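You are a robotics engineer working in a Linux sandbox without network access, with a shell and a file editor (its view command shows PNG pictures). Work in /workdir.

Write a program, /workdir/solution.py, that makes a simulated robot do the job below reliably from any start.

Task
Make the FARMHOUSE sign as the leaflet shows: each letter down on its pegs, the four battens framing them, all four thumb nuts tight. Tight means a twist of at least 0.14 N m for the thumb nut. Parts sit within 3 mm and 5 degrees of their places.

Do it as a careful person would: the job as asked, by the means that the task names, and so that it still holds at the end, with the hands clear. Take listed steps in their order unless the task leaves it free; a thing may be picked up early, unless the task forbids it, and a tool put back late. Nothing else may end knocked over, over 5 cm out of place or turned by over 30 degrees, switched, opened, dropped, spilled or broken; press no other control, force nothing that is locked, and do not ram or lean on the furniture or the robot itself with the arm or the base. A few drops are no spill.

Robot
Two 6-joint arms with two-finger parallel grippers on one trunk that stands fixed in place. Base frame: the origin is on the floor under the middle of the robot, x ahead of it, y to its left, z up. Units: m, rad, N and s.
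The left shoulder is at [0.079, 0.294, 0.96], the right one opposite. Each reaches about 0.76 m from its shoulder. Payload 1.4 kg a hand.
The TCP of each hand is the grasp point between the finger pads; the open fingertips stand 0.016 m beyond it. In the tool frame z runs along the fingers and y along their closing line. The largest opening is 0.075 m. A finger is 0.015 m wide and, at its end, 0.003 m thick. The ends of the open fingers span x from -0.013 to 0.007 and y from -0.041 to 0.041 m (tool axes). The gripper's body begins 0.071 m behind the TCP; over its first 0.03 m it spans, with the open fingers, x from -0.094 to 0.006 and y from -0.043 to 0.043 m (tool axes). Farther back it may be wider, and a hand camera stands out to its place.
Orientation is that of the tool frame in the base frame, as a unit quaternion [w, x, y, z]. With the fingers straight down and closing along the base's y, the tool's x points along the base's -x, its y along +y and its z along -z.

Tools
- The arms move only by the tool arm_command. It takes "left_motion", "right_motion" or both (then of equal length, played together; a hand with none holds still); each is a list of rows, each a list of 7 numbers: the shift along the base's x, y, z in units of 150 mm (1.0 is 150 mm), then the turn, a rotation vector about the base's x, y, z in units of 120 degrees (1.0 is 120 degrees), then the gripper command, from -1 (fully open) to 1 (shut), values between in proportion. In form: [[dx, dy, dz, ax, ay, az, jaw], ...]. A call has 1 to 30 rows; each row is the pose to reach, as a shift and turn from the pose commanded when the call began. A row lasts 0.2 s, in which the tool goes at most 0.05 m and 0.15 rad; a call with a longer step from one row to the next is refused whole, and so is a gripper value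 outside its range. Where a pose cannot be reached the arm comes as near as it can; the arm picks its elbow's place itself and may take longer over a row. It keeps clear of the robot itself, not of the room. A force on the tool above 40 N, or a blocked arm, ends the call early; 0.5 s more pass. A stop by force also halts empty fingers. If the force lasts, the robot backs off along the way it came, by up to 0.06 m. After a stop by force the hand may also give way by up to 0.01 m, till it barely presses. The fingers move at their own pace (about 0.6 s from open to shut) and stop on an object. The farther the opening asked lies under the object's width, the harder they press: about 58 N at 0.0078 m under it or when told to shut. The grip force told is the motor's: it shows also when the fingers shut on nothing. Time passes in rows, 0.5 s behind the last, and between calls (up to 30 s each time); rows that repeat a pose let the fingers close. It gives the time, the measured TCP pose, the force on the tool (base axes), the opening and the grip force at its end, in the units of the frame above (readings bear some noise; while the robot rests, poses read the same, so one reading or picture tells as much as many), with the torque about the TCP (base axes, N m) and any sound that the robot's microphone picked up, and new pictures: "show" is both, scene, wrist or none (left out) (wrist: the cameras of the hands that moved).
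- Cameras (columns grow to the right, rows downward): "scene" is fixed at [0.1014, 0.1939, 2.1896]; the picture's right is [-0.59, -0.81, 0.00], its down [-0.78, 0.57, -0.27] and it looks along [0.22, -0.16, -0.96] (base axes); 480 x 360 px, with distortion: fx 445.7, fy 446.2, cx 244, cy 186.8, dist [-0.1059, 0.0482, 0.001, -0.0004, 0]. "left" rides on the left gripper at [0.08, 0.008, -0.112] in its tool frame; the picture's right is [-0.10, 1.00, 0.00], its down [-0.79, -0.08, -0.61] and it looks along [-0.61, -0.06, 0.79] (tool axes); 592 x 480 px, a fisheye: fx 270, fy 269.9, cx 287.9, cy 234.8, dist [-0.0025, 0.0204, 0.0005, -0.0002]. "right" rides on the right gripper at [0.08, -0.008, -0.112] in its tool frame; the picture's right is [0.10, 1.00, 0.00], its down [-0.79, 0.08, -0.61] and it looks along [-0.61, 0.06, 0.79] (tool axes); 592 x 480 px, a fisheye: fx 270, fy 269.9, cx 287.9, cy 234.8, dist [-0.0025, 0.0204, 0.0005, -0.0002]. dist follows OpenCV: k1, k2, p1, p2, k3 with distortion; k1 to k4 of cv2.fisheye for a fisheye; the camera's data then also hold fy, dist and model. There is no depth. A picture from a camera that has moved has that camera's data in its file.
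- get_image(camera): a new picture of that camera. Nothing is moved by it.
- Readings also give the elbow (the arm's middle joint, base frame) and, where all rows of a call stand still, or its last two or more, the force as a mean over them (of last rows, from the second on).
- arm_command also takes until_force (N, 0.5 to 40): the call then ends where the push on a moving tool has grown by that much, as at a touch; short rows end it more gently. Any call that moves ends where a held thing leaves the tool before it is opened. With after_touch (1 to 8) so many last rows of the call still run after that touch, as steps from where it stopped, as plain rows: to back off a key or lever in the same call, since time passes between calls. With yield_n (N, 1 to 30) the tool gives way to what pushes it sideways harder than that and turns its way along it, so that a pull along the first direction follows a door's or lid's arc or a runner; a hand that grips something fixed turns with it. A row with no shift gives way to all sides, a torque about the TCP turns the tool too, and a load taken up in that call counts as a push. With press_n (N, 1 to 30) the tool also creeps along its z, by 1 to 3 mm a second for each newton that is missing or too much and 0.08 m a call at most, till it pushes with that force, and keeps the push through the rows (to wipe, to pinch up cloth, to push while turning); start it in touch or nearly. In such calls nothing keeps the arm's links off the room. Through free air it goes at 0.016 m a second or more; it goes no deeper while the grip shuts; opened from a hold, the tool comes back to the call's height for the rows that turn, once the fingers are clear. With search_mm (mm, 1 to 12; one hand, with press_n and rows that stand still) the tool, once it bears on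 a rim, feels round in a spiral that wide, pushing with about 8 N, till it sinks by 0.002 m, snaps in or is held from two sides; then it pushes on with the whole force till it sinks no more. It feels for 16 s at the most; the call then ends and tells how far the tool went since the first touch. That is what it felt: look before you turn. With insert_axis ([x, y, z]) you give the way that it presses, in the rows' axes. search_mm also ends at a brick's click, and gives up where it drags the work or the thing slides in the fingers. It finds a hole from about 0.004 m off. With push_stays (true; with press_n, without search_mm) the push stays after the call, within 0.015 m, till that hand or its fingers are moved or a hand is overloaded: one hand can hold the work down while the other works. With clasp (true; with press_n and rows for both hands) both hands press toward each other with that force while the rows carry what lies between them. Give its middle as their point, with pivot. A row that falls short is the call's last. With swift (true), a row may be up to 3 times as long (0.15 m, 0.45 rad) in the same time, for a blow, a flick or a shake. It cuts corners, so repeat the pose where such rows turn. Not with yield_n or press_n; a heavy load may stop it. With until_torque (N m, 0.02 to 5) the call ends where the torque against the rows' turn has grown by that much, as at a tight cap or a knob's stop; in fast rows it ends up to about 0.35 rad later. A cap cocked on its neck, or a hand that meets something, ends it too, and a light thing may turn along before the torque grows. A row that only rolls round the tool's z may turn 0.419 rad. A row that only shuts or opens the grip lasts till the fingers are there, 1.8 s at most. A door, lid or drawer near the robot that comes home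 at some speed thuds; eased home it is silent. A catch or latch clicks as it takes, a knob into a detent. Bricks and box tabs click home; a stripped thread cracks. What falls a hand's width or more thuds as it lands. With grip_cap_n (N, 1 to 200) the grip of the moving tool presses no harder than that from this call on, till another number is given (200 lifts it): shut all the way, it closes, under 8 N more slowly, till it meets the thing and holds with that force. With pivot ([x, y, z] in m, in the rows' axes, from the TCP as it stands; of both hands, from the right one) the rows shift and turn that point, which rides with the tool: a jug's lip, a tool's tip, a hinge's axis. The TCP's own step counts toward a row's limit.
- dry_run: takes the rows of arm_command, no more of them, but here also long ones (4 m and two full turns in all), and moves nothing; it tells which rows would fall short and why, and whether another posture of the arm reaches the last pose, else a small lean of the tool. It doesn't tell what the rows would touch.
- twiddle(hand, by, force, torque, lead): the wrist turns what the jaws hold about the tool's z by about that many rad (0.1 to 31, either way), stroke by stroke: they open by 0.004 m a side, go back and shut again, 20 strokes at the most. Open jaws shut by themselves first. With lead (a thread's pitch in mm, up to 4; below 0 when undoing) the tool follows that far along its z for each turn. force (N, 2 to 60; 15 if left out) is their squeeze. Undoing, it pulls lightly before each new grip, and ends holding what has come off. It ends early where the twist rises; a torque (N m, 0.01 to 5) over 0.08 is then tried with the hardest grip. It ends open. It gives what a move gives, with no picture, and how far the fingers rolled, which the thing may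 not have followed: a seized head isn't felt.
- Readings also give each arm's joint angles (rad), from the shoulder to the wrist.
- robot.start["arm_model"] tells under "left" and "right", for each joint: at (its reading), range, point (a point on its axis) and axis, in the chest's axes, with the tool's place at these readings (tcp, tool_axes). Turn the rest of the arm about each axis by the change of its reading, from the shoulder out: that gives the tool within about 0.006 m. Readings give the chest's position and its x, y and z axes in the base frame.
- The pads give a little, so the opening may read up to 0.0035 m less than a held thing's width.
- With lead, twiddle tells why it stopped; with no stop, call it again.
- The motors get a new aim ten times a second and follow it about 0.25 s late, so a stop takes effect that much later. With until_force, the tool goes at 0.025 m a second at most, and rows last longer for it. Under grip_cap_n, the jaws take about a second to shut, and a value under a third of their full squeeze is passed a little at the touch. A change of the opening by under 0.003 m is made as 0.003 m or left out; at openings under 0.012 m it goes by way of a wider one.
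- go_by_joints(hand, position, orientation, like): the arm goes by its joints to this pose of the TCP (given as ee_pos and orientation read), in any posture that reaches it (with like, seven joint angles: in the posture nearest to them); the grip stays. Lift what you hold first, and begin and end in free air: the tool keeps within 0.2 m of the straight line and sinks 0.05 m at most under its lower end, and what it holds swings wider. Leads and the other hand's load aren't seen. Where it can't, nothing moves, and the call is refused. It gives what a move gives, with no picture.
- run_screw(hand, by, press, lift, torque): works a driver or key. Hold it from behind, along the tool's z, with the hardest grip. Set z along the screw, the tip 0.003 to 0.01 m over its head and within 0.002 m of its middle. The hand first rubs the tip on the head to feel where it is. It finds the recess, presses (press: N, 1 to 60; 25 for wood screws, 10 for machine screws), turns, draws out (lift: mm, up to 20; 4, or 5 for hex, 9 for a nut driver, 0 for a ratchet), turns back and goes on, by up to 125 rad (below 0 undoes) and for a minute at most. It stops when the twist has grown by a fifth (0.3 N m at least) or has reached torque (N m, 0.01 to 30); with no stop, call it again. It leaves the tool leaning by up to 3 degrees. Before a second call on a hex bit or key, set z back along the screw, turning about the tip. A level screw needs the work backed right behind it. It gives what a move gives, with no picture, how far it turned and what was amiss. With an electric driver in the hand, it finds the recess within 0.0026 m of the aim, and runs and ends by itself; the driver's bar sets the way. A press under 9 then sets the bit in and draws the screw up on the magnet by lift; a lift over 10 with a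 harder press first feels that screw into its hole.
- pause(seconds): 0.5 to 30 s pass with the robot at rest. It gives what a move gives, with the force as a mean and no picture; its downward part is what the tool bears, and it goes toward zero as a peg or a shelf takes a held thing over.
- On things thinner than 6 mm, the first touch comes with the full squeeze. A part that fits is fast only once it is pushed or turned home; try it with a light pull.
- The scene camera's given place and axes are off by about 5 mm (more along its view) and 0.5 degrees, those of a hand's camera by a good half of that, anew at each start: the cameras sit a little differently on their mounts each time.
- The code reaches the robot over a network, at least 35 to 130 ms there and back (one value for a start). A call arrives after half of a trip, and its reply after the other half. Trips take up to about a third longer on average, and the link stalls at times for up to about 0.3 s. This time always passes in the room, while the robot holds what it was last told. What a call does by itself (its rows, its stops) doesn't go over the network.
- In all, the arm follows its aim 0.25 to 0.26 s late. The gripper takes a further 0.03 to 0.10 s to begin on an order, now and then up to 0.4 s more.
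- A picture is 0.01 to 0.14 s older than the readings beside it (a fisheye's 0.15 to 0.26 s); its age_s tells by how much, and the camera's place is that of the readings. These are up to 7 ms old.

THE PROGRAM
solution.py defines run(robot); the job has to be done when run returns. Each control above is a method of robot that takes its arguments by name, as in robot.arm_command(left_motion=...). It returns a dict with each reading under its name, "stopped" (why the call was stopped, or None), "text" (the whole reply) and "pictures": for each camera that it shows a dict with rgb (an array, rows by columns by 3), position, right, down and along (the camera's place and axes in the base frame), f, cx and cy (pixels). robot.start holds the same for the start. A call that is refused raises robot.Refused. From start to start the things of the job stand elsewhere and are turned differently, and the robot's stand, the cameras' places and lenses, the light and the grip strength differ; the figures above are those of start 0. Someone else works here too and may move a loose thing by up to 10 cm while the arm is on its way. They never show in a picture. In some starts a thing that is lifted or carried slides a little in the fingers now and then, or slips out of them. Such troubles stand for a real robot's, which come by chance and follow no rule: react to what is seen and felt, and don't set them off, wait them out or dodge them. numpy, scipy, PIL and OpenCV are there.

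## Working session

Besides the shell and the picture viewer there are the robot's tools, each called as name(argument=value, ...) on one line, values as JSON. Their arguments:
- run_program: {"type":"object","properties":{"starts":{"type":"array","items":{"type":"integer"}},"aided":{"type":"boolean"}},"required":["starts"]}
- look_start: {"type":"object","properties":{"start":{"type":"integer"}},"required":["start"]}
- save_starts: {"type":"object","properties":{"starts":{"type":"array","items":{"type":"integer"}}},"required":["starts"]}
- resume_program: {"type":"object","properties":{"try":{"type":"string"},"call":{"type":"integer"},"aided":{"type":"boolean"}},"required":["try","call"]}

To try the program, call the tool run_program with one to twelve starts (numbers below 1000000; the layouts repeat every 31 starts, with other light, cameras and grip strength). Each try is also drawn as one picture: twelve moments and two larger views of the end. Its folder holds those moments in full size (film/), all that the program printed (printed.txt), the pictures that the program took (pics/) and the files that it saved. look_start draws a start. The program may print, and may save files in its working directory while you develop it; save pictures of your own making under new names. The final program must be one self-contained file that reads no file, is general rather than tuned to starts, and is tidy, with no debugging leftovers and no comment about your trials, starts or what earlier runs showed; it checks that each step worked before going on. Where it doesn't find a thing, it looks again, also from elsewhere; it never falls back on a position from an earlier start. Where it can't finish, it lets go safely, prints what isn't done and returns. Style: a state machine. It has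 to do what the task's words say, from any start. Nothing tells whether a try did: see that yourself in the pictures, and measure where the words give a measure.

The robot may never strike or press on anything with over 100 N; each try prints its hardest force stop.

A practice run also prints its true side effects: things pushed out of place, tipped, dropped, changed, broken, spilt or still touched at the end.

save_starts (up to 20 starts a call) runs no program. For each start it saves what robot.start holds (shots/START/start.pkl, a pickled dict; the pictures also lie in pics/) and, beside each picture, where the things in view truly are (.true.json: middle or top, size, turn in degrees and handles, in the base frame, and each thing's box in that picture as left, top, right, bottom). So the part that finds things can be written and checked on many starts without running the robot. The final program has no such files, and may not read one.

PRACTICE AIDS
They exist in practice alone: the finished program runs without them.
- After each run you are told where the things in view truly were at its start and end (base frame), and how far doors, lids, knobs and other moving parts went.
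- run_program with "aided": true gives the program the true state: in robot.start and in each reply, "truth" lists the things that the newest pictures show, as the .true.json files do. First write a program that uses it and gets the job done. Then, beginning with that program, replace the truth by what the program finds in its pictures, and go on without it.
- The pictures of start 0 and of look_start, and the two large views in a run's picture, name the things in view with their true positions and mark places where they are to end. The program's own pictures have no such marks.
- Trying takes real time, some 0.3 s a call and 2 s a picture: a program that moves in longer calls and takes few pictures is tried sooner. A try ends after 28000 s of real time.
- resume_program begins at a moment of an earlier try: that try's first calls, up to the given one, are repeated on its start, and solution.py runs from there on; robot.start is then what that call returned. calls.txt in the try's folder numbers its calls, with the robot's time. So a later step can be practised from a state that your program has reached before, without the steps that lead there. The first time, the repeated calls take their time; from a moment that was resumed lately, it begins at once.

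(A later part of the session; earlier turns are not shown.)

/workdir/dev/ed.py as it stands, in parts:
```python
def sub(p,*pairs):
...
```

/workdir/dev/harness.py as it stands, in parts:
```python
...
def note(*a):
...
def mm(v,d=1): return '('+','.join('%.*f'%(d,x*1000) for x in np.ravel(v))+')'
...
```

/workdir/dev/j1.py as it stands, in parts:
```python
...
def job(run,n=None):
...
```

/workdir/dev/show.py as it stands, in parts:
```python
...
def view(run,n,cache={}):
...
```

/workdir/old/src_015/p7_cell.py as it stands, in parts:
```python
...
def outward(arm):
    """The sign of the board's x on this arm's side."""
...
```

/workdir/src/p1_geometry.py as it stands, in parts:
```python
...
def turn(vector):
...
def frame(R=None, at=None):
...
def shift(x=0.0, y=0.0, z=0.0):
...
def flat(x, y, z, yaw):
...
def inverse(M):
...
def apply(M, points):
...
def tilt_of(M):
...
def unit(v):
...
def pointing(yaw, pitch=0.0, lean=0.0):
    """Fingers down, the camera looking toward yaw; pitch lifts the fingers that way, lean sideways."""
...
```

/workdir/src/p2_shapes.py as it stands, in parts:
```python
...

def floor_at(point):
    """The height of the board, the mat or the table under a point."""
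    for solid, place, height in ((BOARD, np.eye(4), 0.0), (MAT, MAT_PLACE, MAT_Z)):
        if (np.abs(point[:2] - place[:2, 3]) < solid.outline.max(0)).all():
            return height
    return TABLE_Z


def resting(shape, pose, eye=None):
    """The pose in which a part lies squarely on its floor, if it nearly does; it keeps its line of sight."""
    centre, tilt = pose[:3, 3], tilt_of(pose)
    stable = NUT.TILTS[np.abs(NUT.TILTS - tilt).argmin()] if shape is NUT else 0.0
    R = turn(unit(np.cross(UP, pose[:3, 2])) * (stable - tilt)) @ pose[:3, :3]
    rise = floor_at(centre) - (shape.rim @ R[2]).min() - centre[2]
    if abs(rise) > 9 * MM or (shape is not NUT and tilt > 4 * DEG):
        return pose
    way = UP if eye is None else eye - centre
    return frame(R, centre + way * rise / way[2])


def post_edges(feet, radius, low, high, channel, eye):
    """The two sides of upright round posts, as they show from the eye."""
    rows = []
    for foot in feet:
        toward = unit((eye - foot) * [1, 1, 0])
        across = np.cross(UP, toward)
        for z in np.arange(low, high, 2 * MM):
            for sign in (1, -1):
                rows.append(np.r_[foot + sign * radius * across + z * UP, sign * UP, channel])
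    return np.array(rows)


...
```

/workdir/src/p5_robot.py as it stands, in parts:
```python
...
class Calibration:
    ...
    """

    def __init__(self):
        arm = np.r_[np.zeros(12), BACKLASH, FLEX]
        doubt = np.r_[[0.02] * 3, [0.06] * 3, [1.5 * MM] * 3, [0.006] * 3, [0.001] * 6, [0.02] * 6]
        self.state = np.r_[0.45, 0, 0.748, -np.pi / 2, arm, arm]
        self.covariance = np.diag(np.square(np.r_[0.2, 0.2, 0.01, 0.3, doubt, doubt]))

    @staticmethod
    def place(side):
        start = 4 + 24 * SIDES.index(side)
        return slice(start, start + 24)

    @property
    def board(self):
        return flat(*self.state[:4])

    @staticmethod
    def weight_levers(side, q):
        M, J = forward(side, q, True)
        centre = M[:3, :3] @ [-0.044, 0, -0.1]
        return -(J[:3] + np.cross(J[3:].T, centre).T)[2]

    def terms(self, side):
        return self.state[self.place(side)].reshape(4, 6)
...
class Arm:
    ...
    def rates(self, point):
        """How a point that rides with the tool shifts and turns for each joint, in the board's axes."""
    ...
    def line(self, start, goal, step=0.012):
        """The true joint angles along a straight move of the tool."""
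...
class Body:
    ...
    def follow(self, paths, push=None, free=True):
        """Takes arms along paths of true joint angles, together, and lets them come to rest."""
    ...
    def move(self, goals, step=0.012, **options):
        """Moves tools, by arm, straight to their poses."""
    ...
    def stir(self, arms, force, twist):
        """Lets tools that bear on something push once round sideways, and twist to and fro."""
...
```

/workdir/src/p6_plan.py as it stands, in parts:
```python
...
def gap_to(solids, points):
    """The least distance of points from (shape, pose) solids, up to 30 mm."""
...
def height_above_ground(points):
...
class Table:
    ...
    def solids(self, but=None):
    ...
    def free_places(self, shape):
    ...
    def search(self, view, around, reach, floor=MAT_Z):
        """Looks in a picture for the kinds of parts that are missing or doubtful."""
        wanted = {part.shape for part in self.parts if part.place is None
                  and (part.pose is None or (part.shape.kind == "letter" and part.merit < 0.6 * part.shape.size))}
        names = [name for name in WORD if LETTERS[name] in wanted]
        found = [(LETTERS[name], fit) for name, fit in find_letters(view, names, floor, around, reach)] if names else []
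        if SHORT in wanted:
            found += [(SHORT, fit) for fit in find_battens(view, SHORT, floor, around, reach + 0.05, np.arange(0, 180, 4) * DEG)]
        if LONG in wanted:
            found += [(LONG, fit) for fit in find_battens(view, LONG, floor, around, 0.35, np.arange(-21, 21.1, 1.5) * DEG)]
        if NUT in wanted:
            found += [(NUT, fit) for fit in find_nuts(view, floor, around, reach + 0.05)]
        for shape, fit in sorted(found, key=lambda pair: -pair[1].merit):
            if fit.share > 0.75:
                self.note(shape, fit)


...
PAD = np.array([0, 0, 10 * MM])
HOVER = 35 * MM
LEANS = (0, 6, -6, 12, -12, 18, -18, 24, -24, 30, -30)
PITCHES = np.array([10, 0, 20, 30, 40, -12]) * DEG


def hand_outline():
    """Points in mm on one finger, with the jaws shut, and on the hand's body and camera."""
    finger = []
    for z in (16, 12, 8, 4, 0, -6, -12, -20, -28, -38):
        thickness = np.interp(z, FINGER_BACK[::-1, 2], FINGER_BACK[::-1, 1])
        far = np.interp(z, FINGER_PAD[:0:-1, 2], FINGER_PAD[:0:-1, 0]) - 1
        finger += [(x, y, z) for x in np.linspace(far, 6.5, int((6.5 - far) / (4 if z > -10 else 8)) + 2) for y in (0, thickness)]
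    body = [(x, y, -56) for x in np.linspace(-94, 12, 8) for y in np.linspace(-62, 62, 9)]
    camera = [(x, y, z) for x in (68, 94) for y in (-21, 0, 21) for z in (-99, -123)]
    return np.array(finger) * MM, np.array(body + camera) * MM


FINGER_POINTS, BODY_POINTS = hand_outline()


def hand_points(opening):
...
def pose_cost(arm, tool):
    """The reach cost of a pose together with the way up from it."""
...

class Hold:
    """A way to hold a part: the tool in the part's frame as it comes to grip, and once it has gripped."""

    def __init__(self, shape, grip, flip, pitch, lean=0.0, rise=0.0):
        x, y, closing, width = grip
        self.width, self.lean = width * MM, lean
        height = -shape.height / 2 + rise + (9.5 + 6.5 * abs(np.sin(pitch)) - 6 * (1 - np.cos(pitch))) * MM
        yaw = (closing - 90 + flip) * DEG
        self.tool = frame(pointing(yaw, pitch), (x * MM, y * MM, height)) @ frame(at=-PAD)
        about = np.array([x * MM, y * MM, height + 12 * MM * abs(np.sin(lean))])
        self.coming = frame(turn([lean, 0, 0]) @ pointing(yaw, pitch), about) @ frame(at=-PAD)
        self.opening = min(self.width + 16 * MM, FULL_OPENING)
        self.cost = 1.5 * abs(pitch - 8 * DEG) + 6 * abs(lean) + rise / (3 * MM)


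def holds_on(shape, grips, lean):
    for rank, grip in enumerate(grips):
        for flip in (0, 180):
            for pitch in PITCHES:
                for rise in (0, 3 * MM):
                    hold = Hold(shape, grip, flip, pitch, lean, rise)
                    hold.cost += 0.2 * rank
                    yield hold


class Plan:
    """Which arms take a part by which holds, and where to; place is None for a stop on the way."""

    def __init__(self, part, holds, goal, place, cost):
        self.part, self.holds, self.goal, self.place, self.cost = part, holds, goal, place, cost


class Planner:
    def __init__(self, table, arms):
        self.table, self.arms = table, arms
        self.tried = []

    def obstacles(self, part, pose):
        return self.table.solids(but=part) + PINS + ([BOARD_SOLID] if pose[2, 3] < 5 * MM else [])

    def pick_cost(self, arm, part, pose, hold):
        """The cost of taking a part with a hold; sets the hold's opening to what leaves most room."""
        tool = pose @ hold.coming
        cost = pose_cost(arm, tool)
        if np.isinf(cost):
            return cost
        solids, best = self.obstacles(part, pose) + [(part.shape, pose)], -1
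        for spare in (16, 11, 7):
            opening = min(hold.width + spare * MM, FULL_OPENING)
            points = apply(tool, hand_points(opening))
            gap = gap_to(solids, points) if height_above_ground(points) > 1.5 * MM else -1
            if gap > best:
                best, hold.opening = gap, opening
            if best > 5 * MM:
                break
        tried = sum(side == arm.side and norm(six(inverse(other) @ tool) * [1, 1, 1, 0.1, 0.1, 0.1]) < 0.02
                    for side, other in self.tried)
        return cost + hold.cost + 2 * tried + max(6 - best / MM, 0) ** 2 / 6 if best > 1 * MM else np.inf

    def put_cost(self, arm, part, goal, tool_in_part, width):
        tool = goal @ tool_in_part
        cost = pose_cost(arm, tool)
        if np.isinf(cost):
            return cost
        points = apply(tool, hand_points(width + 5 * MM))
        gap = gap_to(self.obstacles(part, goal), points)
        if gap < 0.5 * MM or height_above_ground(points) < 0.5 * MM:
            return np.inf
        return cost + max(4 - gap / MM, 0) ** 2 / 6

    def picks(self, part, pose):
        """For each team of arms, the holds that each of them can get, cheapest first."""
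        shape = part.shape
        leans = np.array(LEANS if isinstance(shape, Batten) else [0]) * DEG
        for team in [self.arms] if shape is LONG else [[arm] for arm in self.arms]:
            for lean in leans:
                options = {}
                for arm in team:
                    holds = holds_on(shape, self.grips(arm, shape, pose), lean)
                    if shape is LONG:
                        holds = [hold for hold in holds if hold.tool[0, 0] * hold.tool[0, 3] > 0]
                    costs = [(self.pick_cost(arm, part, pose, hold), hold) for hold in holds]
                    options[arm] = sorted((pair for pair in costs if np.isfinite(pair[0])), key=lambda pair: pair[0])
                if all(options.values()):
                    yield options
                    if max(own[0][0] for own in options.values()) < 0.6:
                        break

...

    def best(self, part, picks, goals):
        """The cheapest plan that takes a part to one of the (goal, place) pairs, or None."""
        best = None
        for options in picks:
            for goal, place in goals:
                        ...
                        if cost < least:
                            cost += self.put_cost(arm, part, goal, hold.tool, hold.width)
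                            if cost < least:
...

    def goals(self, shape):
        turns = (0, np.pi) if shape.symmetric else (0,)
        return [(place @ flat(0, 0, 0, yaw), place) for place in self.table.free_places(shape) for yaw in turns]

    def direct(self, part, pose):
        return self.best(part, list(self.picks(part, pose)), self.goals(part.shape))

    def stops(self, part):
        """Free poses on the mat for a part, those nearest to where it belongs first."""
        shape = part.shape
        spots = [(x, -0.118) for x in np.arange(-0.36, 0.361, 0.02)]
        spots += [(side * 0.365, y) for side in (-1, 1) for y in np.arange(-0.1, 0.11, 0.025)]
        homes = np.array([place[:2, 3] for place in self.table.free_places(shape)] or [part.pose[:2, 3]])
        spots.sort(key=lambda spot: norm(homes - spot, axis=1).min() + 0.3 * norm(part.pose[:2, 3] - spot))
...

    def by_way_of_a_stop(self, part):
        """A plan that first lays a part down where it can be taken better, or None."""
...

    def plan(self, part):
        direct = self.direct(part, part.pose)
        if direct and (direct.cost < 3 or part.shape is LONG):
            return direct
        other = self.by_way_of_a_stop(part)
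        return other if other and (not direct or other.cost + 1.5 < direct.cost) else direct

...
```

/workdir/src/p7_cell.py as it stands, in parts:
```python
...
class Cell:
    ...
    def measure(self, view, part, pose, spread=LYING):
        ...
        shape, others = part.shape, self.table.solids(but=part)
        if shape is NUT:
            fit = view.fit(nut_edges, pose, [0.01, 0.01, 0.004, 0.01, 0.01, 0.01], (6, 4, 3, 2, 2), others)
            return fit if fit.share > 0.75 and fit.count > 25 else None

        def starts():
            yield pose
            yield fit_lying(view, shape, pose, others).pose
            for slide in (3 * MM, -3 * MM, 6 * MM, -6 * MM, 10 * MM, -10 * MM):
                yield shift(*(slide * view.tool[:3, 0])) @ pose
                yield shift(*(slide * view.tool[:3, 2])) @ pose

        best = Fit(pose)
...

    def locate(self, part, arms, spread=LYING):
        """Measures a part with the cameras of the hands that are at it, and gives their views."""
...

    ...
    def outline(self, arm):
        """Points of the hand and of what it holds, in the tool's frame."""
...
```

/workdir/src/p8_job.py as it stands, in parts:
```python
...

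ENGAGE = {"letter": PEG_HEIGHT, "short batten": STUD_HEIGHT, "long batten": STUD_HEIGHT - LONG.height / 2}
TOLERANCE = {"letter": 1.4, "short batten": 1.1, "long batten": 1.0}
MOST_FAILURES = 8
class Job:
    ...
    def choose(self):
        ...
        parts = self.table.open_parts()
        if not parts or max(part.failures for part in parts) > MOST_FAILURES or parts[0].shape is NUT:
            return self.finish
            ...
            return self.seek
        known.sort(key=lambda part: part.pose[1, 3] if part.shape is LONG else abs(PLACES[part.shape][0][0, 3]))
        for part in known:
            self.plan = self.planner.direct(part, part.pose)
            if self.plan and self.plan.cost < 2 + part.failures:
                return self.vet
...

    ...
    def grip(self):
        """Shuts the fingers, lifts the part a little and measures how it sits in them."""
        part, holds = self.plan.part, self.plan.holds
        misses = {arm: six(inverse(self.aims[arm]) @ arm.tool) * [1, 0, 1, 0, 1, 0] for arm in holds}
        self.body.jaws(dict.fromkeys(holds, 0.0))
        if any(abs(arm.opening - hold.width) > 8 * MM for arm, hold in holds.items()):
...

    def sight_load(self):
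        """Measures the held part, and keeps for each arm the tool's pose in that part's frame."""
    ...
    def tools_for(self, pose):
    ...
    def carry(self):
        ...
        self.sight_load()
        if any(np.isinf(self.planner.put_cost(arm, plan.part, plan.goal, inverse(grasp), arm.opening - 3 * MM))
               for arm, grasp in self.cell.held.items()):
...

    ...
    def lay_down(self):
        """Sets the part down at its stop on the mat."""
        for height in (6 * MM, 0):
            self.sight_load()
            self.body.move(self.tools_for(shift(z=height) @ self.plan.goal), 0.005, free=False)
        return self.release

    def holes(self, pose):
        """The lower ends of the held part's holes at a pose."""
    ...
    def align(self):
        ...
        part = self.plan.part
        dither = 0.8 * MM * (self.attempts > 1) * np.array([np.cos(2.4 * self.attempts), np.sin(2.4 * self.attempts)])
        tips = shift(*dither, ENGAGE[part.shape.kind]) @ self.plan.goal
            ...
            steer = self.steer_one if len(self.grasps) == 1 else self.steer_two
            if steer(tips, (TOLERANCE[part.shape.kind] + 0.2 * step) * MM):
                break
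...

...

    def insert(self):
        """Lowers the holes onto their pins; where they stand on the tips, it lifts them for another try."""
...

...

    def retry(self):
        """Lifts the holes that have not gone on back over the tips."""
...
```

```bash
cd /workdir; cat dev/harness.py dev/dv.py dev/rec.py dev/ed.py dev/ih2.py dev/show.py dev/j1.py dev/sm.py dev/n1.py dev/n2.py dev/pl1.py; cat solution.py
```

```text
"""dev wrapper: logs, checkpoints, resume"""
import sys,os,io,traceback,copyreg
import dv
from dv import *
from rec import Rec
class Pk(pickle.Pickler):
    def persistent_id(s,o):
        if isinstance(o,Rec): return 'robot'
        if isinstance(o,Shape): return 'shape:'+o.name
        if isinstance(o,np.ndarray) and o.shape==(4,4):
            for sh,ps in PLACES.items():
                for i,p in enumerate(ps):
                    if p is o: return 'place:%s:%d'%(sh.name,i)
SH={s.name:s for s in list(PLACES)+[BOARD,MAT,PIN,STUD]}
def dumps(o): f=io.BytesIO();Pk(f).dump(o);return f.getvalue()
def loads(b,robot=None):
    class Un(pickle.Unpickler):
        def persistent_load(s,i):
            if i=='robot': return robot
            a=i.split(':');return SH[a[1]] if a[0]=='shape' else PLACES[SH[a[1]]][int(a[2])]
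    return Un(io.BytesIO(b)).load()
LOG=[];ST=['',None]
def note(*a):
    open('trace.txt','a').write(' '.join(str(x) for x in a)+'\n')
def mm(v,d=1): return '('+','.join('%.*f'%(d,x*1000) for x in np.ravel(v))+')'
def install(R):
    see0=Cell.see;meas0=Cell.measure;fb0=dv.fit_board;last={}
    def fb(*a,**k): last['f']=fb0(*a,**k);return last['f']
    dv.fit_board=fb
    def see(s,arm,*a,**k):
        before=arm.tool;v=see0(s,arm,*a,**k);f=last['f'];v.n=R.n
        LOG.append(dict(n=R.n,state=ST[0],side=arm.side,tool=v.tool,model=before,mount=arm.mount,gains=arm.gains,opening=arm.opening,q=arm.q,cmd=arm.command,board=s.calibration.board,tied=v.tied,fits=[],solids=[(a.name,b) for a,b in s.table.solids()]))
        note('  see',R.n,arm.side[0],'%.2f/%d'%(f.share,f.count),mm(f.pose[:3,3]-before[:3,3]),'o%.1f'%(arm.opening*1e3));return v
    def meas(s,view,part,pose,*a,**k):
        f=meas0(s,view,part,pose,*a,**k);LOG[-1]['fits'].append((part.shape.name,pose,f and f.pose));j=ST[1]
        if j.plan and part is j.plan.part:
            if f is None: note('    fit',part.shape.name,'none')
            else:
                ref=j.plan.goal if ST[0] in('align','check','insert','lay_down') else pose
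                h=at_height(part.shape.holes,-part.shape.height/2);h=h[norm(apply(ref,h)-view.tool[:3,3],axis=1)<.25]
                note('    fit',part.shape.name,'%.2f/%d'%(f.share,f.count),*[mm(x) for x in apply(f.pose,h)-apply(ref,h)],'tilt%.1f'%(tilt_of(f.pose)/DEG))
        return f
    fo0=Body.follow
    def fo(s,paths,*a,**k):
        try: fo0(s,paths,*a,**k)
        finally:
            if ST[0] in('insert','lay_down','screw','seat','tighten'): note('    move',R.n,*[mm(arm.tool[:3,3]-arm.tool_at(p[-1])[:3,3])+' F'+str(R.last[arm.side+'_force']) for arm,p in paths.items()])
    Body.follow=fo
    Cell.see=see;Cell.measure=meas
def find_checkpoint(robot):
    t=robot.start['t']
    for f in sorted(glob.glob('/workdir/runs/*/ck.pkl'))[::-1]:
        try: C=pickle.load(open(f,'rb'))
        except Exception: continue
        for n,(tt,q,state,b) in sorted(C.items())[::-1]:
            if abs(tt-t)<1e-3 and np.allclose(q,robot.start['left_joint angles']+robot.start['right_joint angles'],atol=2e-3): return n,state,b
def main(robot,stop=None,first=None,hook=None):
    R=Rec(robot);R.last=robot.start;install(R);CK={}
    if robot.start['t']>0:
        n,name,b=find_checkpoint(robot);job=loads(b,R);R.n=n;state=getattr(job,first or name);print('resumed',n,name)
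    else: job=Job(R);state=job.wake
    ST[1]=job;t0=time.time();dv.print=lambda *a:note('PRINT',*a)
    def wrapstate(name):
        f=getattr(Job,name)
        def g(s):
            ST[0]=name;r=R.last;CK[R.n]=(r['t'],list(r['left_joint angles'])+list(r['right_joint angles']),name,dumps(s))
            pl=s.plan;extra=''
            if name=='approach': extra='%s %s cost%.1f at%s yaw%.0f tilt%.0f '%(pl.part.shape.name,'stop' if pl.place is None else '',pl.cost,mm(pl.part.pose[:3,3],0),yaw_of(pl.part.pose)/DEG,tilt_of(pl.part.pose)/DEG)+' '.join('%s w%.0f o%.0f p%.0f l%.0f'%(a.side,h.width*1e3,h.opening*1e3,np.arcsin(h.tool[2,0])/-DEG,h.lean/DEG) for a,h in pl.holds.items())
            note(name,R.n,'t%.0f'%r['t'],'rt%.0f'%(time.time()-t0),extra)
            if name=='choose': flush()
            if stop and stop(s,name): return None
            try: return f(s)
            except Exception as e: note('!!',type(e).__name__,e,R.n);raise
        g.__name__=name;setattr(Job,name,g)
    def flush():
        pickle.dump(CK,open('ck.pkl','wb'));pickle.dump((LOG,R.calls),open('log.pkl','wb'))
    for name in dv.STATES if hasattr(dv,'STATES') else [k for k,f in vars(Job).items() if callable(f) and f.__code__.co_argcount==1 and not k.startswith('_') and 'return self.' in (__import__('inspect').getsource(f)) or k=='finish']: wrapstate(name)
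    try:
        if hook: hook(job,R)
        else: job.run(getattr(job,state.__name__))
    finally:
        r=R.last;CK[R.n]=(r['t'],list(r['left_joint angles'])+list(r['right_joint angles']),'choose',dumps(job));flush()
        note('end',R.n,'board',job.cell.calibration.state[:4])
import glob,pickle,json,sys,time
for _f in sorted(glob.glob('/workdir/src/p[0-9]*.py')): exec(compile(open(_f).read(),_f,'exec'))
from base import save,gam,loadpic,truth,campose
np.set_printoptions(precision=4,suppress=True,linewidth=170)
def draw(view,items,s=2,crop=None,g=0.7):
    im=cv2.resize(gam(np.asarray(view.lens['rgb']),g),None,fx=s,fy=s,interpolation=cv2.INTER_CUBIC)
    for pts,col in items:
        for u in view.pixels(pts):
            if abs(u).max()<2000: cv2.circle(im,tuple((((u+.5)*s-.5)*4).round().astype(int)),3,col,-1,cv2.LINE_AA,2)
    if crop is not None:
        u=view.pixels(np.asarray(crop[0],float));im=cv2.getRectSubPix(im,crop[1],(float(u[0]*s),float(u[1]*s)))
    return im
def tile(ims,n):
    ims=list(ims)+[ims[0]*0]*(-len(ims)%n);return np.vstack([np.hstack(ims[i:i+n]) for i in range(0,len(ims),n)])
import pickle,numpy as np
class Rec:
    """wraps the robot and keeps the replies"""
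    def __init__(s,robot): s._r=robot;s.start=robot.start;s.Refused=robot.Refused;s.calls=[];s.n=0
    def __getattr__(s,name):
        f=getattr(s._r,name)
        def g(**k):
            s.n+=1;r=f(**k);s.last=r if 'left_joint angles' in r and 't' in r else s.last
            s.calls.append((s.n,name,k,{a:b for a,b in r.items() if a!='pictures'}))
            for c in r.get('pictures',{}).values(): c['call']=s.n
            return r
        return g
def sub(p,*pairs):
    import glob
    p=glob.glob('/workdir/src/'+p+'*')[0];s=open(p).read()
    for a,b in zip(pairs[::2],pairs[1::2]):
        if isinstance(a,tuple):
            assert s.count(a[0])==1,(p,a,s.count(a[0]));i=s.index(a[0]);j=s.index(a[1],i) if a[1] else len(s);s=s[:i]+b+s[j:]
        else:
            assert s.count(a)==1,(p,a,s.count(a));s=s.replace(a,b)
    open(p,'w').write(s)
from dv import *
from harness import note,mm,ST
def hook(job,R):
    cell,body,tb=job.cell,job.body,job.table
    job.wake();job.calibrate();job.survey()
    for kind,N in(('letter',6),('short batten',12)):
        ps=[p for p in tb.parts if p.shape.kind==kind and p.pose is not None]
        pls=[x for x in (job.planner.direct(p,p.pose) for p in ps) if x]
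        job.plan=min(pls,key=lambda x:x.cost)
        job.approach();job.grip();job.carry();(arm,)=job.grasps;part=job.plan.part
        for k in range(N):
            tips=shift(z=ENGAGE[kind])@job.plan.goal
            off=[0,1.5,2.5][k%3]*MM*np.array([np.cos(2.4*k),np.sin(2.4*k)])
            for step in range(4):
                job.sight_load()
                if step==3 or job.steer_one(shift(*off)@tips,1.8*MM): break
            holes=job.holes(part.pose);rates=arm.rates(holes.mean(0));slope=rates[:3,1]/rates[2,1]
            e=holes-job.holes(tips);e=e-slope*e[:,2].mean();t0=R.last['t']
            over=job.tools_for(tips)[arm];drop=min(over[2,3]-arm.tool[2,3],-.5*MM)
            start=arm.joints+np.eye(6)[1]*drop/rates[2,1];F=(3.5,5)[k//3%2]
            body.follow({arm:list(np.linspace(arm.joints,start,4)[1:])},push=-F*UP)
            out=[]
            for f in(0,1.5,2.2,3,3.8):
                if f: body.stir([arm],f,.12*f)
                d=job.holes(arm.tool@inverse(job.grasps[arm]))-job.holes(tips);out.append(mm(d.mean(0)))
                if d[:,2].mean()<-3.7*MM and F<4 or d[:,2].mean()<-4.5*MM: break
            home=job.tools_for(shift(z=-10*MM)@tips);body.move(home,0.004,free=False)
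            d=job.holes(arm.tool@inverse(job.grasps[arm]))-job.holes(tips)
            note('TRIAL',kind[:5],arm.side[0],'p%.0f'%(np.arcsin(-over[2,0])/DEG),'F',F,mm(e[0,:2]),mm(e[1,:2]),'->',*out,'=>',mm(d[:,2]),'IN' if d[:,2].max()<-6*MM else 'OUT')
            if k==N-1: break
            body.move(job.tools_for(shift(z=9*MM)@tips),0.005,free=False)
        try:
            job.seat();job.release();job.check()
        except Trouble as t: note('TRIAL',t)
from dv import *
from harness import SH,mm
def load(run):
    d=glob.glob('/workdir/runs/'+run+'*')[0];L,C=pickle.load(open(d+'/log.pkl','rb'));return d,{e['n']:e for e in L},{c[0]:c for c in C}
def view(run,n,cache={}):
    if run not in cache:
        d,L,C=load(run);fs=sorted(f for f in glob.glob(d+'/pics/*.png') if not os.path.basename(f).startswith('000'))
        ns=[k for k,c in sorted(C.items()) if c[1]=='get_image'];cache[run]=(d,L,dict(zip(ns,fs[-len(ns):])))
    d,L,F=cache[run];e=L[n];c=loadpic(F[n]);v=View(c,e['tool'],e['mount'],e['opening'],np.ones(3) if e['gains'] is None else e['gains']);return v,e
import os
def overlay(run,n,s=3,size=(480,400),at=(0,0,0.0),dots=True,g=0.7):
    v,e=view(run,n);it=[]
    for name,p0,p in e['fits'][-1:] if dots==1 else e['fits'] if dots else []:
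        sh=SH[name];P=p if p is not None else p0
        ed=v.visible_edges(sh.close_edges,P);it.append((apply(P,ed[:,:3]),(0,255,0) if p is not None else (255,0,0)))
    im=draw(v,it,s,(apply(v.tool,np.array(at)),size) if size else None,g);cv2.putText(im,str(n),(5,20),0,.7,(255,255,0),2);return im
if __name__=='__main__':
    ims=[];s=3;size=(480,400);dots=1;run=None;at=(0,0,0.);cols=4;g=.7
    for a in sys.argv[1:]:
        if '=' in a: exec(a)
        elif '_' in a: run=a
        else: ims.append(overlay(run,int(a),s,size,at,dots,g))
    save('o',tile(ims,min(cols,len(ims))))
from dv import *
from harness import loads,mm
def job(run,n=None):
    d=glob.glob('/workdir/runs/'+run+'*')[0];C=pickle.load(open(d+'/ck.pkl','rb'));n=n or max(C);return loads(C[n][3])
if __name__=='__main__':
  for r in('019_start0','019_start2','019_start8','019_start3','019_start5'):
    j=job(r);print(r)
    for p in j.table.open_parts():
        print(' ',p.shape.name,p.pose is not None and (mm(p.pose[:3,3]),yaw_of(p.pose)/DEG,tilt_of(p.pose)/DEG),p.failures)
        if p.pose is None: continue
        pk=list(j.planner.picks(p,p.pose));print('   picks',[[(a.side[0],len(o),round(o[0][0],1),round(o[0][1].lean/DEG)) for a,o in x.items()] for x in pk])
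        for x in pk[:1]:
            for goal,pl in j.planner.goals(p.shape):
                print('   put',mm(goal[:3,3]),[(a.side[0],min(j.planner.put_cost(a,p,goal,h.tool,h.width) for c,h in o),min(pose_cost(a,goal@h.tool) for c,h in o)) for a,o in x.items()])
    print('  nuts',[mm(p.pose[:3,3],0) for p in j.table.parts if p.shape is NUT and p.pose is not None])
import sys,glob,re
for f in sorted(glob.glob('/workdir/runs/'+sys.argv[1]+'*/trace.txt')):
    print('==',f.split('/')[3]);line='';st=''
    for l in open(f):
        w=l.split()
        if l.startswith('approach'):
            if line: print(line)
            line=' '.join(w[1:2]+w[4:])+' |' if '-v' in sys.argv else w[1]+' '+l[l.index(w[3])+len(w[3]):l.index('cost')].strip()+' |';st=''
        elif l.startswith('!!'): line+=' ['+' '.join(w[1:])+']'
        elif l.startswith('PRINT'): 
            if ':' not in w[1]: line+=' <'+' '.join(w[1:])[:80]+'>'
        elif not l.startswith(' '):
            st=w[0]
            if st not in('grip','carry','release','check','choose','insert','seat'): line+=' '+{'align':'a','retry':'R'}.get(st,st)+(w[1] if st in('seek','survey','end') else '')
            if st=='finish': line+=' '+w[2]+' '+w[3]
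        elif w[0]=='see' and st in('align',): line+='.'
    print(line)
from j1 import *
from show import load,view
ims=[]
for r,u in(('019_start2',(-377,199)),('019_start17',(-473,105)),('019_start17',(-348,167)),('019_start0',(452,51))):
    d,L,C=load(r);j=job(r);p=min((p for p in j.table.parts if p.shape is NUT and p.pose is not None),key=lambda p:norm(p.pose[:2,3]*1e3-u));P=p.pose[:3,3];c=[]
    for n,e in L.items():
        cam=e['tool']@e['mount'];q=apply(inverse(cam),P)
        if q[2]>0.6*norm(q) and q[1]<0.1*q[2]+abs(q[0])*.5: c.append((norm(q),n))
    c.sort();sel=[]
    for dd,n in c:
        if all(abs(n-m)>6 for m in sel): sel.append(n)
    for n in (sel+sel*5)[:5]:
        v,e=view(r,n);im=draw(v,[],5,(P,(300,300)),.55);cv2.putText(im,'%s %d %.0f'%(r[9:],n,np.arccos(unit(v.eye-P)[2])/DEG),(5,20),0,.6,(255,0,0),2);ims.append(im)
save('o',tile(ims,5))
from j1 import *
from show import load,view
import dv
for r in('019_start2','019_start17','019_start0','019_start5'):
    d,L,C=load(r);j=job(r)
    Ps=[resting(NUT,p.pose)[:3,3] for p in j.table.parts if p.shape is NUT and p.pose is not None]+([np.array([-.473,.105,-.007])] if '17' in r else [])
    for P in Ps:
        c=[]
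        for n,e in L.items():
            cam=e['tool']@e['mount'];q=apply(inverse(cam),P)
            if q[2]>0.6*norm(q) and norm(q)<.3: c.append((norm(q),n))
        c.sort();sel=[]
        for dd,n in c:
            if all(abs(n-m)>6 for m in sel) and len(sel)<5:
                v,e=view(r,n)
                if not v.shows(P+NUT.rim).all(): continue
                sel.append(n);t0=time.time()
                def fit_as(at, yaw, tilt):
                    pose = resting(NUT, frame(turn(UP * yaw) @ turn([0, tilt, 0]), at), v.eye)
                    spread = [6 * MM, 6 * MM, 2 * MM] + [0.01] * 3 if tilt in (0, np.pi) else [4 * MM] * 3 + [0.15, 0.03, 0.01]
                    return v.fit(NUT.edges, pose, spread, (7, 5, 3, 2, 2))
                u=fit_as(P,0,0);u=fit_as(u.pose[:3,3],0,0)
                o=[max((fit_as(u.pose[:3,3],y,t) for y in([0] if t==np.pi else np.arange(0,360,30)*DEG)),key=lambda f:f.closeness) for t in NUT.TILTS[1:]]
                print(r[4:],mm(P,0),n,'d%.0f a%.0f'%(dd*1e3,np.arccos(unit(v.eye-P)[2])/DEG),' '.join('%.2f'%f.closeness for f in [u]+o),'sh%.2f'%u.share,mm(u.pose[:3,3]-P),'%.1fs'%(time.time()-t0))
from lay import *
def fake(st):
    B,T=layout(st);cal=Calibration();cal.state[:4]=[*B[:3,3],yaw_of(B)]
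    arms=[Arm(s,cal,{s+'_joint angles':[0,0,0,1.57,1.57,1.57,0],s+'_opening':.075}) for s in SIDES]
    tb=Table()
    for t in T:
        n=t['name'];sh=LETTERS[n[4].upper()] if 'letter' in n else SHORT if 'short' in n else LONG if 'long' in n else NUT if 'nut' in n else None
        if sh is None: continue
        M=inverse(B)@flat(*t['centre'],t['yaw']*DEG)
        if t['tilt']>3 and sh is not NUT:
            q=apply(inverse(MAT_PLACE),M[:3,3])[:2];o=np.abs(q)-MAT.outline.max(0);d=np.zeros(3);d[o.argmax()]=np.sign(q[o.argmax()])
            M[:3,:3]=turn(np.cross(UP,d)*t['tilt']*DEG)@M[:3,:3]
        ps=[p for p in tb.parts if p.shape is sh and p.pose is None]
        if ps and not any(p.pose is not None and p.covers(sh,M) for p in tb.parts): ps[0].pose=M;ps[0].merit=100
    return tb,arms,Planner(tb,arms)
def desc(pl):
    return '%s%s:%s%.1f'%(pl.part.shape.name[0] if pl.part.shape.kind=='letter' else pl.part.shape.name[:2],'' if pl.place is not None else '*',''.join(a.side[0]+('(%d)'%round(h.lean/DEG) if h.lean else '') for a,h in pl.holds.items()),pl.cost)
if __name__=='__main__':
  for st in (map(int,sys.argv[1:]) if sys.argv[1:] else range(31)):
    tb,arms,P=fake(st);t0=time.time();o=[]
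    for k in range(30):
        ps=[p for p in tb.open_parts() if p.pose is not None and p.shape is not NUT]
        if not ps:
            un=[p for p in tb.open_parts() if p.shape is not NUT]
            if not un: break
            for p in un: p.place=tb.free_places(p.shape)[0];p.pose=p.place;o.append('?'+p.shape.name[:2])
            continue
        ps.sort(key=lambda p:abs(PLACES[p.shape][0][0,3])+(p.pose[1,3] if p.shape is LONG else 0));pl=None
        for p in ps:
            pl=P.direct(p,p.pose)
            if pl and pl.cost<2.5: break
        else:
            pls=[x for x in(P.plan(p) for p in ps) if x];pl=min(pls,key=lambda x:x.cost,default=None)
        if pl is None: o.append('STUCK'+str([p.shape.name for p in ps]));break
        o.append(desc(pl));pl.part.pose=pl.goal;pl.part.place=pl.place
    print(st,*o,'%.0fs'%(time.time()-t0),flush=True)
import sys; sys.path.insert(0,'/workdir/dev')
import harness,ih2
def run(robot):
    harness.main(robot,hook=ih2.hook)
```

```bash
cd /workdir; cp -r src old/src_022; cat > dev/x7.py <<'EOF'
from ed import sub
sub('p2',
('def floor_at(point):','def post_edges'),
'''def floor_at(point):
    """The height of the board, the mat or the table under a point."""
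    for solid, place, height in ((BOARD, np.eye(4), 0.0), (MAT, MAT_PLACE, MAT_Z)):
        if (np.abs(point[:2] - place[:2, 3]) < solid.outline.max(0) + 3 * MM).all():
            return height
    return TABLE_Z


def lying(shape, R, point, way=UP):
    """The pose, turned by R, in which a part touches its floor, on a line through a point."""
    def at(floor):
        return point + way * (floor - (shape.rim @ R[2]).min() - point[2]) / way[2]

    return frame(R, at(floor_at(at(MAT_Z))))


def resting(shape, pose, eye=None):
    """The pose in which a part lies squarely on its floor, if it nearly does; it keeps its line of sight."""
    centre, tilt = pose[:3, 3], tilt_of(pose)
    stable = NUT.TILTS[np.abs(NUT.TILTS - tilt).argmin()] if shape is NUT else 0.0
    R = turn(unit(np.cross(UP, pose[:3, 2])) * (stable - tilt)) @ pose[:3, :3]
    rest = lying(shape, R, centre, UP if eye is None else eye - centre)
    return pose if abs(rest[2, 3] - centre[2]) > 13 * MM or (shape is not NUT and tilt > 4 * DEG) else rest


''')
sub('p6',
'LEANS = (0, 6, -6, 12, -12, 18, -18, 24, -24, 30, -30)','LEANS = (0, 6, -6, 12, -12, 18, -18, 24, -24, 30, -30, 36, -36)',
('def hand_outline():','FINGER_POINTS, BODY'),
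'''def hand_outline():
    """Points on one finger, with the jaws shut, and on the hand's body and camera."""
    finger = []
    for z in (16, 12, 8, 4, 0, -6, -12, -20, -28, -38, -47, -56):
        thickness = np.interp(z, FINGER_BACK[::-1, 2], FINGER_BACK[::-1, 1])
        far = np.interp(z, [-56, *FINGER_PAD[:0:-1, 2]], [-71, *FINGER_PAD[:0:-1, 0]]) - 1
        finger += [(x, y, z) for x in np.linspace(far, 6.5, int((6.5 - far) / (4 if z > -10 else 8)) + 2)
                   for y in (0, thickness)]
    body = [(x, y, -60) for x in np.linspace(-94, 10, 11) for y in np.linspace(-46, 46, 9)]
    camera = [(x, y, z) for x in (68, 94) for y in (-21, 0, 21) for z in (-99, -123)]
    return np.array(finger) * MM, np.array(body + camera) * MM


''',
('class Hold:','class Plan:'),
'''class Hold:
    """A way to hold a part: the tool in the part's frame as it comes to grip, and once it has gripped.

    A pressed hold is taken with the fingertips on the ground.
    """

    def __init__(self, coming, tool, width, cost, pressed=False):
        self.coming, self.tool, self.width, self.cost, self.pressed = coming, tool, width, cost, pressed
        self.opening = min(width + 16 * MM, FULL_OPENING)


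def tips_down(R, middle, floor, opening):
    """The tool, turned by R, with its pads around a vertical line and its fingertips just over a floor."""
    tool = frame(R, middle - R @ PAD)
    return shift(z=floor + 2 * MM - apply(tool, hand_points(opening)[:-len(BODY_POINTS)])[:, 2].min()) @ tool


def holds_on(shape, grips, lean):
    """Holds on a flat part; a batten that is taken with a lean turns square to the pads as they close."""
    for rank, (x, y, closing, width) in enumerate(grips):
        for flip in (0, 180):
            for pitch in PITCHES:
                R, low = pointing((closing - 90 + flip) * DEG, pitch), -shape.height / 2
                for rise in (0, 3 * MM) if abs(lean) < 15 * DEG else (0,):
                    height = low + rise + (9.5 + 6.5 * abs(np.sin(pitch)) - 6 * (1 - np.cos(pitch))) * MM
                    middle = np.array([x * MM, y * MM, height])
                    tool, leaning = frame(R, middle - R @ PAD), turn([lean, 0, 0]) @ R
                    coming = frame(leaning, middle + UP * 12 * MM * abs(np.sin(lean)) - leaning @ PAD)
                    if abs(lean) > 15 * DEG:
                        coming = tips_down(leaning, middle, low, (width + 16) * MM)
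                    cost = 0.2 * rank + 1.5 * abs(pitch - 8 * DEG) + 6 * abs(lean) + rise / (3 * MM)
                    yield Hold(coming, tool, width * MM, cost, abs(lean) > 15 * DEG)


def holds_on_nut(pose, attitudes):
    """Holds on a nut's knob. The gripped nut's frame has its y along the pads' closing line."""
    axis, centre = pose[:3, 2], pose[:3, 3]
    floor, heading = centre[2] + (NUT.rim @ pose[2, :3]).min(), np.arctan2(axis[1], axis[0])
    for yaw in heading + np.arange(0, 360, 15) * DEG:
        for pitch, roll in np.array(attitudes) * DEG:
            R = pointing(yaw, pitch) @ turn(UP * roll)
            skew = axis @ R[:, 1]
            if abs(skew) < 0.6:
                square = unit(axis - skew * R[:, 1])
                gripped = frame(np.c_[np.cross(R[:, 1], square), R[:, 1], square], centre)
                coming = tips_down(R, centre + axis * 1.5 * MM, floor, NUT.WIDTH + 16 * MM)
                tool = inverse(gripped) @ shift(z=-2 * MM) @ coming
                tool[1, 3] = 0
                cost = abs(pitch - SCREWING_PITCH) + 6 * abs(skew) + 8 * max(pitch - 45 * DEG, -25 * DEG - pitch, 0)
                yield Hold(inverse(pose) @ coming, tool, NUT.WIDTH, cost, True)


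''',
"PITCHES = np.array([10, 0, 20, 30, 40, -12]) * DEG\n",
"""PITCHES = np.array([10, 0, 20, 30, 40, -12]) * DEG
SCREWING_PITCH = 10 * DEG
# Pitch and roll of the hand at a nut, in degrees: to screw it on, and to fetch it or turn it over.
SCREWING = [(10, 0)]
FETCHING = [(pitch, 0) for pitch in (-33, -22, -6, 10, 24, 36, 47)]
FETCHING += [(pitch, roll) for pitch in (50, 57, 64) for roll in (-42, -30, -18, 18, 30, 42)]
RELEASE_TILTS = np.array([0, 14, 54, 100, 122, 180]) * DEG
NUT_STOPS = [(x, y) for x in (-0.372, 0.372) for y in np.arange(-0.11, 0.12, 0.055)]
NUT_STOPS += [(x, y) for x in np.arange(-0.21, 0.22, 0.07) for y in (-0.12, 0.12)]
""",
'        for spare in (16, 11, 7):','        for spare in (16,) if hold.pressed else (16, 11, 7):',
('    def put_cost(','    def picks('),
'''    def put_cost(self, arm, part, goal, tool_in_part, width, give=0.0):
        """The cost of putting a held part down; give is how far the fingertips may reach below the ground."""
        tool = goal @ tool_in_part
        points = apply(tool, hand_points(width + 5 * MM))
        if points[-len(BODY_POINTS):, 2].min() < MAT_Z + 6 * MM:
            return np.inf
        cost = pose_cost(arm, tool)
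        if np.isinf(cost):
            return cost
        gap = gap_to(self.obstacles(part, goal), points)
        if gap < 0.5 * MM or height_above_ground(points + UP * give) < 0.5 * MM:
            return np.inf
        return cost + max(4 - gap / MM, 0) ** 2 / 6

''',
'''    def picks(self, part, pose):
        """For each team of arms, the holds that each of them can get, cheapest first."""
''','''    def picks(self, part, pose, attitudes=SCREWING):
        """For each team of arms, the holds that each of them can get, cheapest first."""
''',
'''                    holds = holds_on(shape, self.grips(arm, shape, pose), lean)
                    if shape is LONG:
                        holds = [hold for hold in holds if hold.tool[0, 0] * hold.tool[0, 3] > 0]
                    costs = [(self.pick_cost(arm, part, pose, hold), hold) for hold in holds]
''','''                    holds = holds_on_nut(pose, attitudes) if shape is NUT else self.holds(arm, shape, pose, lean)
                    costs = [(self.pick_cost(arm, part, pose, hold), hold) for hold in holds]
''',
('    @staticmethod\n    def grips(','    def best('),
'''    @staticmethod
    def holds(arm, shape, pose, lean):
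        """The holds on a flat part; on a long batten, those at the arm's own end that look outward."""
        if shape is not LONG:
            return holds_on(shape, shape.grips, lean)
        grips = [grip for grip in shape.grips if grip[0] * pose[0, 0] * arm.outward > 0]
        return [hold for hold in holds_on(shape, grips, lean) if hold.tool[0, 0] * hold.tool[0, 3] > 0]

''',
'cost += self.put_cost(arm, part, goal, hold.tool, hold.width)','cost += self.put_cost(arm, part, goal, hold.tool, hold.width, GIVE * hold.pressed)',
'HOVER = 35 * MM\n','HOVER = 35 * MM\nGIVE = 4 * MM\n',
('    def goals(self, shape):','    def stops('),
'''    def goals(self, shape):
        if shape is NUT:
            return [(place @ flat(0, 0, 0, (90 + np.sign(place[0, 3]) * inward) * DEG), place)
                    for place in self.table.free_places(shape) for inward in (50, 25)]
        turns = (0, np.pi) if shape.symmetric else (0,)
        return [(place @ flat(0, 0, 0, yaw), place) for place in self.table.free_places(shape) for yaw in turns]

    def direct(self, part, pose):
        if part.shape is NUT and tilt_of(pose) > 20 * DEG:
            return None
        return self.best(part, list(self.picks(part, pose)), self.goals(part.shape))

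''',
'''    def plan(self, part):
''','''    def onward_cost(self, part, spot, upright):
        """How well a nut could go on from a stop: to a stud if it stands upright, else by another turn."""
        pose = lying(NUT, np.eye(3), np.r_[spot, 0])
        if gap_to(self.table.solids(but=part), pose[None, :3, 3]) < 29 * MM:
            return np.inf
        if not upright:
            places = [apply(arm.calibration.board, pose[:3, 3]) - SHOULDER[arm.side] for arm in self.arms]
            return 15 * min(abs(norm(place[:2]) - 0.44) for place in places) + 2 * (abs(spot[0]) < 0.3)
        onward = self.direct(part, pose)
        homes = [norm(place[:2, 3] - spot) for place in self.table.free_places(NUT)]
        return onward.cost if onward else 5 + 10 * min(homes, default=0)

    def nut_stop(self, part):
        """A plan that lays a nut on a stop, as nearly upright as one move can turn it, or None."""
        picks = []
        for options in self.picks(part, part.pose, FETCHING):
            (arm, own), = options.items()
            by_angle = {round(np.arctan2(*hold.tool[[0, 2], 2]) / (5 * DEG)): (cost, hold) for cost, hold in own[::-1]}
            picks.append({arm: sorted(by_angle.values(), key=lambda pair: pair[0])})
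        best, onward = None, {}
        for tilt in RELEASE_TILTS[RELEASE_TILTS < tilt_of(part.pose) + 20 * DEG]:
            upright = tilt < 20 * DEG
            turns = [turn(UP * yaw) @ turn([0, way * tilt, 0]) for yaw in np.arange(0, 360, 30) * DEG for way in (1, -1)]
            for spot in NUT_STOPS:
                plan = self.best(part, picks, [(lying(NUT, R, np.r_[spot, 0]), None) for R in turns])
                if plan and (not best or plan.cost + 3 * tilt < best.cost):
                    if (spot, upright) not in onward:
                        onward[spot, upright] = self.onward_cost(part, spot, upright)
                    plan.cost += 3 * tilt + 4 * (not upright) + onward[spot, upright]
                    best = plan if plan.cost < (best.cost if best else np.inf) else best
        return best

    def plan(self, part):
''',
'        other = self.by_way_of_a_stop(part)\n','        other = self.nut_stop(part) if part.shape is NUT else self.by_way_of_a_stop(part)\n',
'''            if fit.share > 0.75:
                self.note(shape, fit)''','''            if fit.share > 0.75:
                fit.pose = resting(shape, fit.pose, view.eye)
                self.note(shape, fit)''',
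)
sub('p7',
('        if shape is NUT:\n            fit = view.fit(nut_edges','        def starts'),
'''        if shape is NUT:
            return self.measure_nut(view, part, pose, others)

''',
'''            for slide in (3 * MM, -3 * MM, 6 * MM, -6 * MM, 10 * MM, -10 * MM):
                yield shift(*(slide * view.tool[:3, 0])) @ pose
                yield shift(*(slide * view.tool[:3, 2])) @ pose
''','''            for slide in np.array([3.5, -3.5, 7, -7, 11, -11]) * MM:
                for axis in view.tool[:3, :3].T:
                    yield shift(*(slide * axis)) @ pose
''',
'''    def locate(self''','''    def measure_nut(self, view, part, pose, others):
        if part is self.load:
            fit = view.fit(NUT.edges, pose, [3 * MM, 0.5 * MM, 1 * MM, 0.005, 0.02, 0.005], (6, 4, 3, 2, 2), others)
            return fit if fit.share > 0.6 and fit.count > 8 else Fit(pose)
        fit = view.fit(NUT.edges, resting(NUT, pose), [6 * MM, 6 * MM, 1 * MM, 0.01, 0.01, 0.01], (9, 6, 4, 2, 2), others)
        return fit if fit.share > 0.6 and fit.count > 20 else None

    def locate(self''')
sub('p8',
'''"long batten": STUD_HEIGHT - LONG.height / 2}''','''"long batten": STUD_HEIGHT - LONG.height / 2,
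          "nut": STUD_HEIGHT - LONG.height}''',
'TOLERANCE = {"letter": 1.4, "short batten": 1.1, "long batten": 1.0}','TOLERANCE = 1.1 * MM',
' or parts[0].shape is NUT:',':',
'''        known.sort(key=lambda part: part.pose[1, 3] if''','''        for part in known:
            part.pose = resting(part.shape, part.pose)
        known.sort(key=lambda part: part.pose[1, 3] if''',
'''        misses = {arm: six(inverse(self.aims[arm]) @ arm.tool) * [1, 0, 1, 0, 1, 0] for arm in holds}
        self.body.jaws''','''        pressed = {arm: shift(z=-2 * MM) @ self.aims[arm] for arm, hold in holds.items() if hold.pressed}
        if pressed:
            self.body.move(pressed, 0.003, push=-3 * UP)
        misses = {arm: six(inverse(pressed.get(arm, self.aims[arm])) @ arm.tool) * [1, 0, 1, 0, 1, 0] for arm in holds}
        self.body.jaws''',
'''inverse(grasp), arm.opening - 3 * MM))''','''inverse(grasp), arm.opening - 3 * MM, 1.5 * GIVE))''',
'''        dither = 0.8 * MM * (self.attempts > 1)''','''        dither = 1.2 * MM * (self.attempts > 0)''',
'''(TOLERANCE[part.shape.kind] + 0.2 * step) * MM''','''TOLERANCE + 0.25 * MM * max(step - 1, 0)''',
('    def insert(self):','    def retry('),
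'''    def press_on(self, arms):
        """Lowers the holes onto the tips and presses lightly; gives the tools' poses for holes at the tips."""
        over = self.tools_for(shift(z=ENGAGE[self.plan.part.shape.kind]) @ self.plan.goal)
        paths = {}
        for arm in arms:
            drop = min(over[arm][2, 3] - arm.tool[2, 3], -0.5 * MM)
            rate = arm.rates(self.holes(self.plan.part.pose).mean(0))[2, 1]
            paths[arm] = (list(np.linspace(arm.joints, arm.joints + np.eye(6)[1] * drop / rate, 4)[1:])
                          if len(over) == 1 else arm.line(arm.tool, shift(z=drop) @ arm.tool, 0.002))
        self.body.follow(paths, push=-5 * UP)
        return over

    def insert(self):
        """Presses the holes onto their pins, stirring where they stand on the tips."""
        loose = [arm for arm in self.grasps if arm not in self.pinned]
        over = self.press_on(loose)
        for force in (0, 1.5, 2.2):
            if force:
                self.body.stir(loose, force, 0.12 * force * (len(over) == 1))
            self.pinned |= {arm for arm in loose if arm.tool[2, 3] < over[arm][2, 3] - 4.5 * MM}
            loose = [arm for arm in loose if arm not in self.pinned]
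            if not loose:
                return self.seat
        return self.retry

    def seat(self):
        """Pushes the part down along its pins, and eases it where it catches."""
        home = self.tools_for(self.plan.goal)
        high = list(home)
        for force in (0, 2, 3.2):
            if force:
                self.body.move({arm: shift(z=2 * MM) @ arm.tool for arm in high}, 0.003, push=-2.5 * UP)
                self.body.stir(high, force, 0)
            self.body.move({arm: home[arm] for arm in high}, 0.004, push=-5 * UP)
            high = [arm for arm, tool in home.items() if arm.tool[2, 3] > tool[2, 3] + 4 * MM]
            if not high:
                return self.release
        self.pinned = set()
        return self.retry

''',
'''        for height in (6 * MM, 0):
            self.sight_load()
            self.body.move(self.tools_for(shift(z=height) @ self.plan.goal), 0.005, free=False)
''','''        for height, push in ((6 * MM, None), (0, -1.5 * UP)):
            self.sight_load()
            self.body.move(self.tools_for(shift(z=height) @ self.plan.goal), 0.005, free=False, push=push)
''',
)
EOF
cd dev; python3 x7.py; sed -i "s/a.side,h.width\*1e3,h.opening\*1e3,np.arcsin(h.tool\[2,0\])\/-DEG,h.lean\/DEG)/a.side,h.width*1e3,h.opening*1e3,np.arcsin((pl.part.pose@h.coming)[2,0])\/-DEG,np.arcsin((pl.part.pose@h.coming)[2,1])\/DEG)/" harness.py; cat lay.py; python3 - <<'EOF'
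from j1 import *
j=job('019_start0',566)
for p in j.table.parts:
    if p.place is None: print(p.shape.name,mm(p.pose[:3,3]))
for p in j.table.parts:
    if p.shape is NUT:
        p.pose=resting(NUT,p.pose);t0=time.time();pl=j.planner.plan(p)
        print(mm(p.pose[:3,3]),pl and (pl.cost,mm(pl.goal[:3,3]),tilt_of(pl.goal)/DEG,pl.place is not None,[(a.side,np.arcsin((p.pose@h.coming)[2,:2])/DEG) for a,h in pl.holds.items()]),time.time()-t0)
print(j.cell.calibration.state[:4])
EOF
```

```text
from dv import *
SP=pickle.load(open('/workdir/dev/startposes.pkl','rb'))
def layout(st):
    """board pose and parts in the base frame from the truth"""
    Bs=[]
    for h in SIDES:
        c=loadpic(f'/workdir/shots/{st}/pics/000_{h}.png');tool,g=SP[st,h]
        Bs.append(campose(c)@inverse(tool@nominal_mount(h)))
    T=truth(st);L=[t for t in T if t['name']=='long batten']
    x=np.mean([B[0,3] for B in Bs]);y=np.mean([B[1,3] for B in Bs]);yaw=np.mean([yaw_of(B) for B in Bs])
    return flat(x,y,0.748,yaw),T
if __name__=='__main__':
    ims=[]
    for st in range(31):
        B,T=layout(st);s=520
        im=np.full((360,640,3),255,np.uint8)
        def px(P): P=np.asarray(P);return np.int32(np.c_[320-P[:,1]*s-20,360-(P[:,0]-0.13)*s])
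        def poly(P,c,th=1): cv2.polylines(im,[px(P)],True,c,th)
        poly(apply(B@MAT_PLACE,at_height(MAT.outline,0)),(0,160,0));poly(apply(B,at_height(BOARD.outline,0)),(90,60,20))
        for t in T:
            M=flat(*t['centre'],t['yaw']*DEG);n=t['name']
            if 'letter' in n: sh=LETTERS[n[4].upper()];c=(0,0,200)
            elif 'short' in n: sh=SHORT;c=(220,100,0)
            elif 'long' in n: sh=LONG;c=(220,100,0)
            elif 'nut' in n: sh=NUT;c=(0,0,0)
            else: continue
            poly(apply(M,at_height(sh.outline,0)),c if t['tilt']<3 else (255,0,255),1 if t['tilt']<3 else 2)
        for sd in SIDES:
            o=SHOULDER[sd]+[0.06,0,0];a=np.linspace(-np.pi/2,np.pi/2,60)
            cv2.polylines(im,[px(o+0.49*np.c_[np.cos(a),np.sin(a),0*a])],False,(170,170,170),1)
        cv2.putText(im,str(st),(5,20),0,0.7,(0,0,0),2);ims.append(im)
    save('lay0',tile(ims[:12],3));save('lay1',tile(ims[12:24],3));save('lay2',tile(ims[24:],3))
long batten (11.5,157.8,-6.5)
thumb nut (451.6,50.5,-4.3)
thumb nut (155.6,204.3,-4.8)
thumb nut (-447.2,174.9,-5.7)
thumb nut (-352.4,170.2,-4.5)
(451.6,50.5,-9.0) (np.float64(2.017304490429745), '(290.0,-57.0,27.0)', np.float64(0.0), True, [('right', array([-10.,  -0.]))]) 0.04992389678955078
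(155.6,204.3,-9.0) (np.float64(3.201728235817461), '(372.0,-110.0,-1.0)', np.float64(0.0), False, [('right', array([-36.,  -0.]))]) 2.7973721027374268
(-447.2,174.9,-9.0) (np.float64(2.471090095936322), '(-372.0,-55.0,-1.0)', np.float64(0.0), False, [('left', array([-36.,  -0.]))]) 2.6751153469085693
(-352.4,170.2,-1.0) (np.float64(2.339835468969775), '(-372.0,-55.0,-1.0)', np.float64(0.0), False, [('left', array([-24.,  -0.]))]) 2.8633878231048584
[ 0.4214 -0.0897  0.7458 -1.5858]
```

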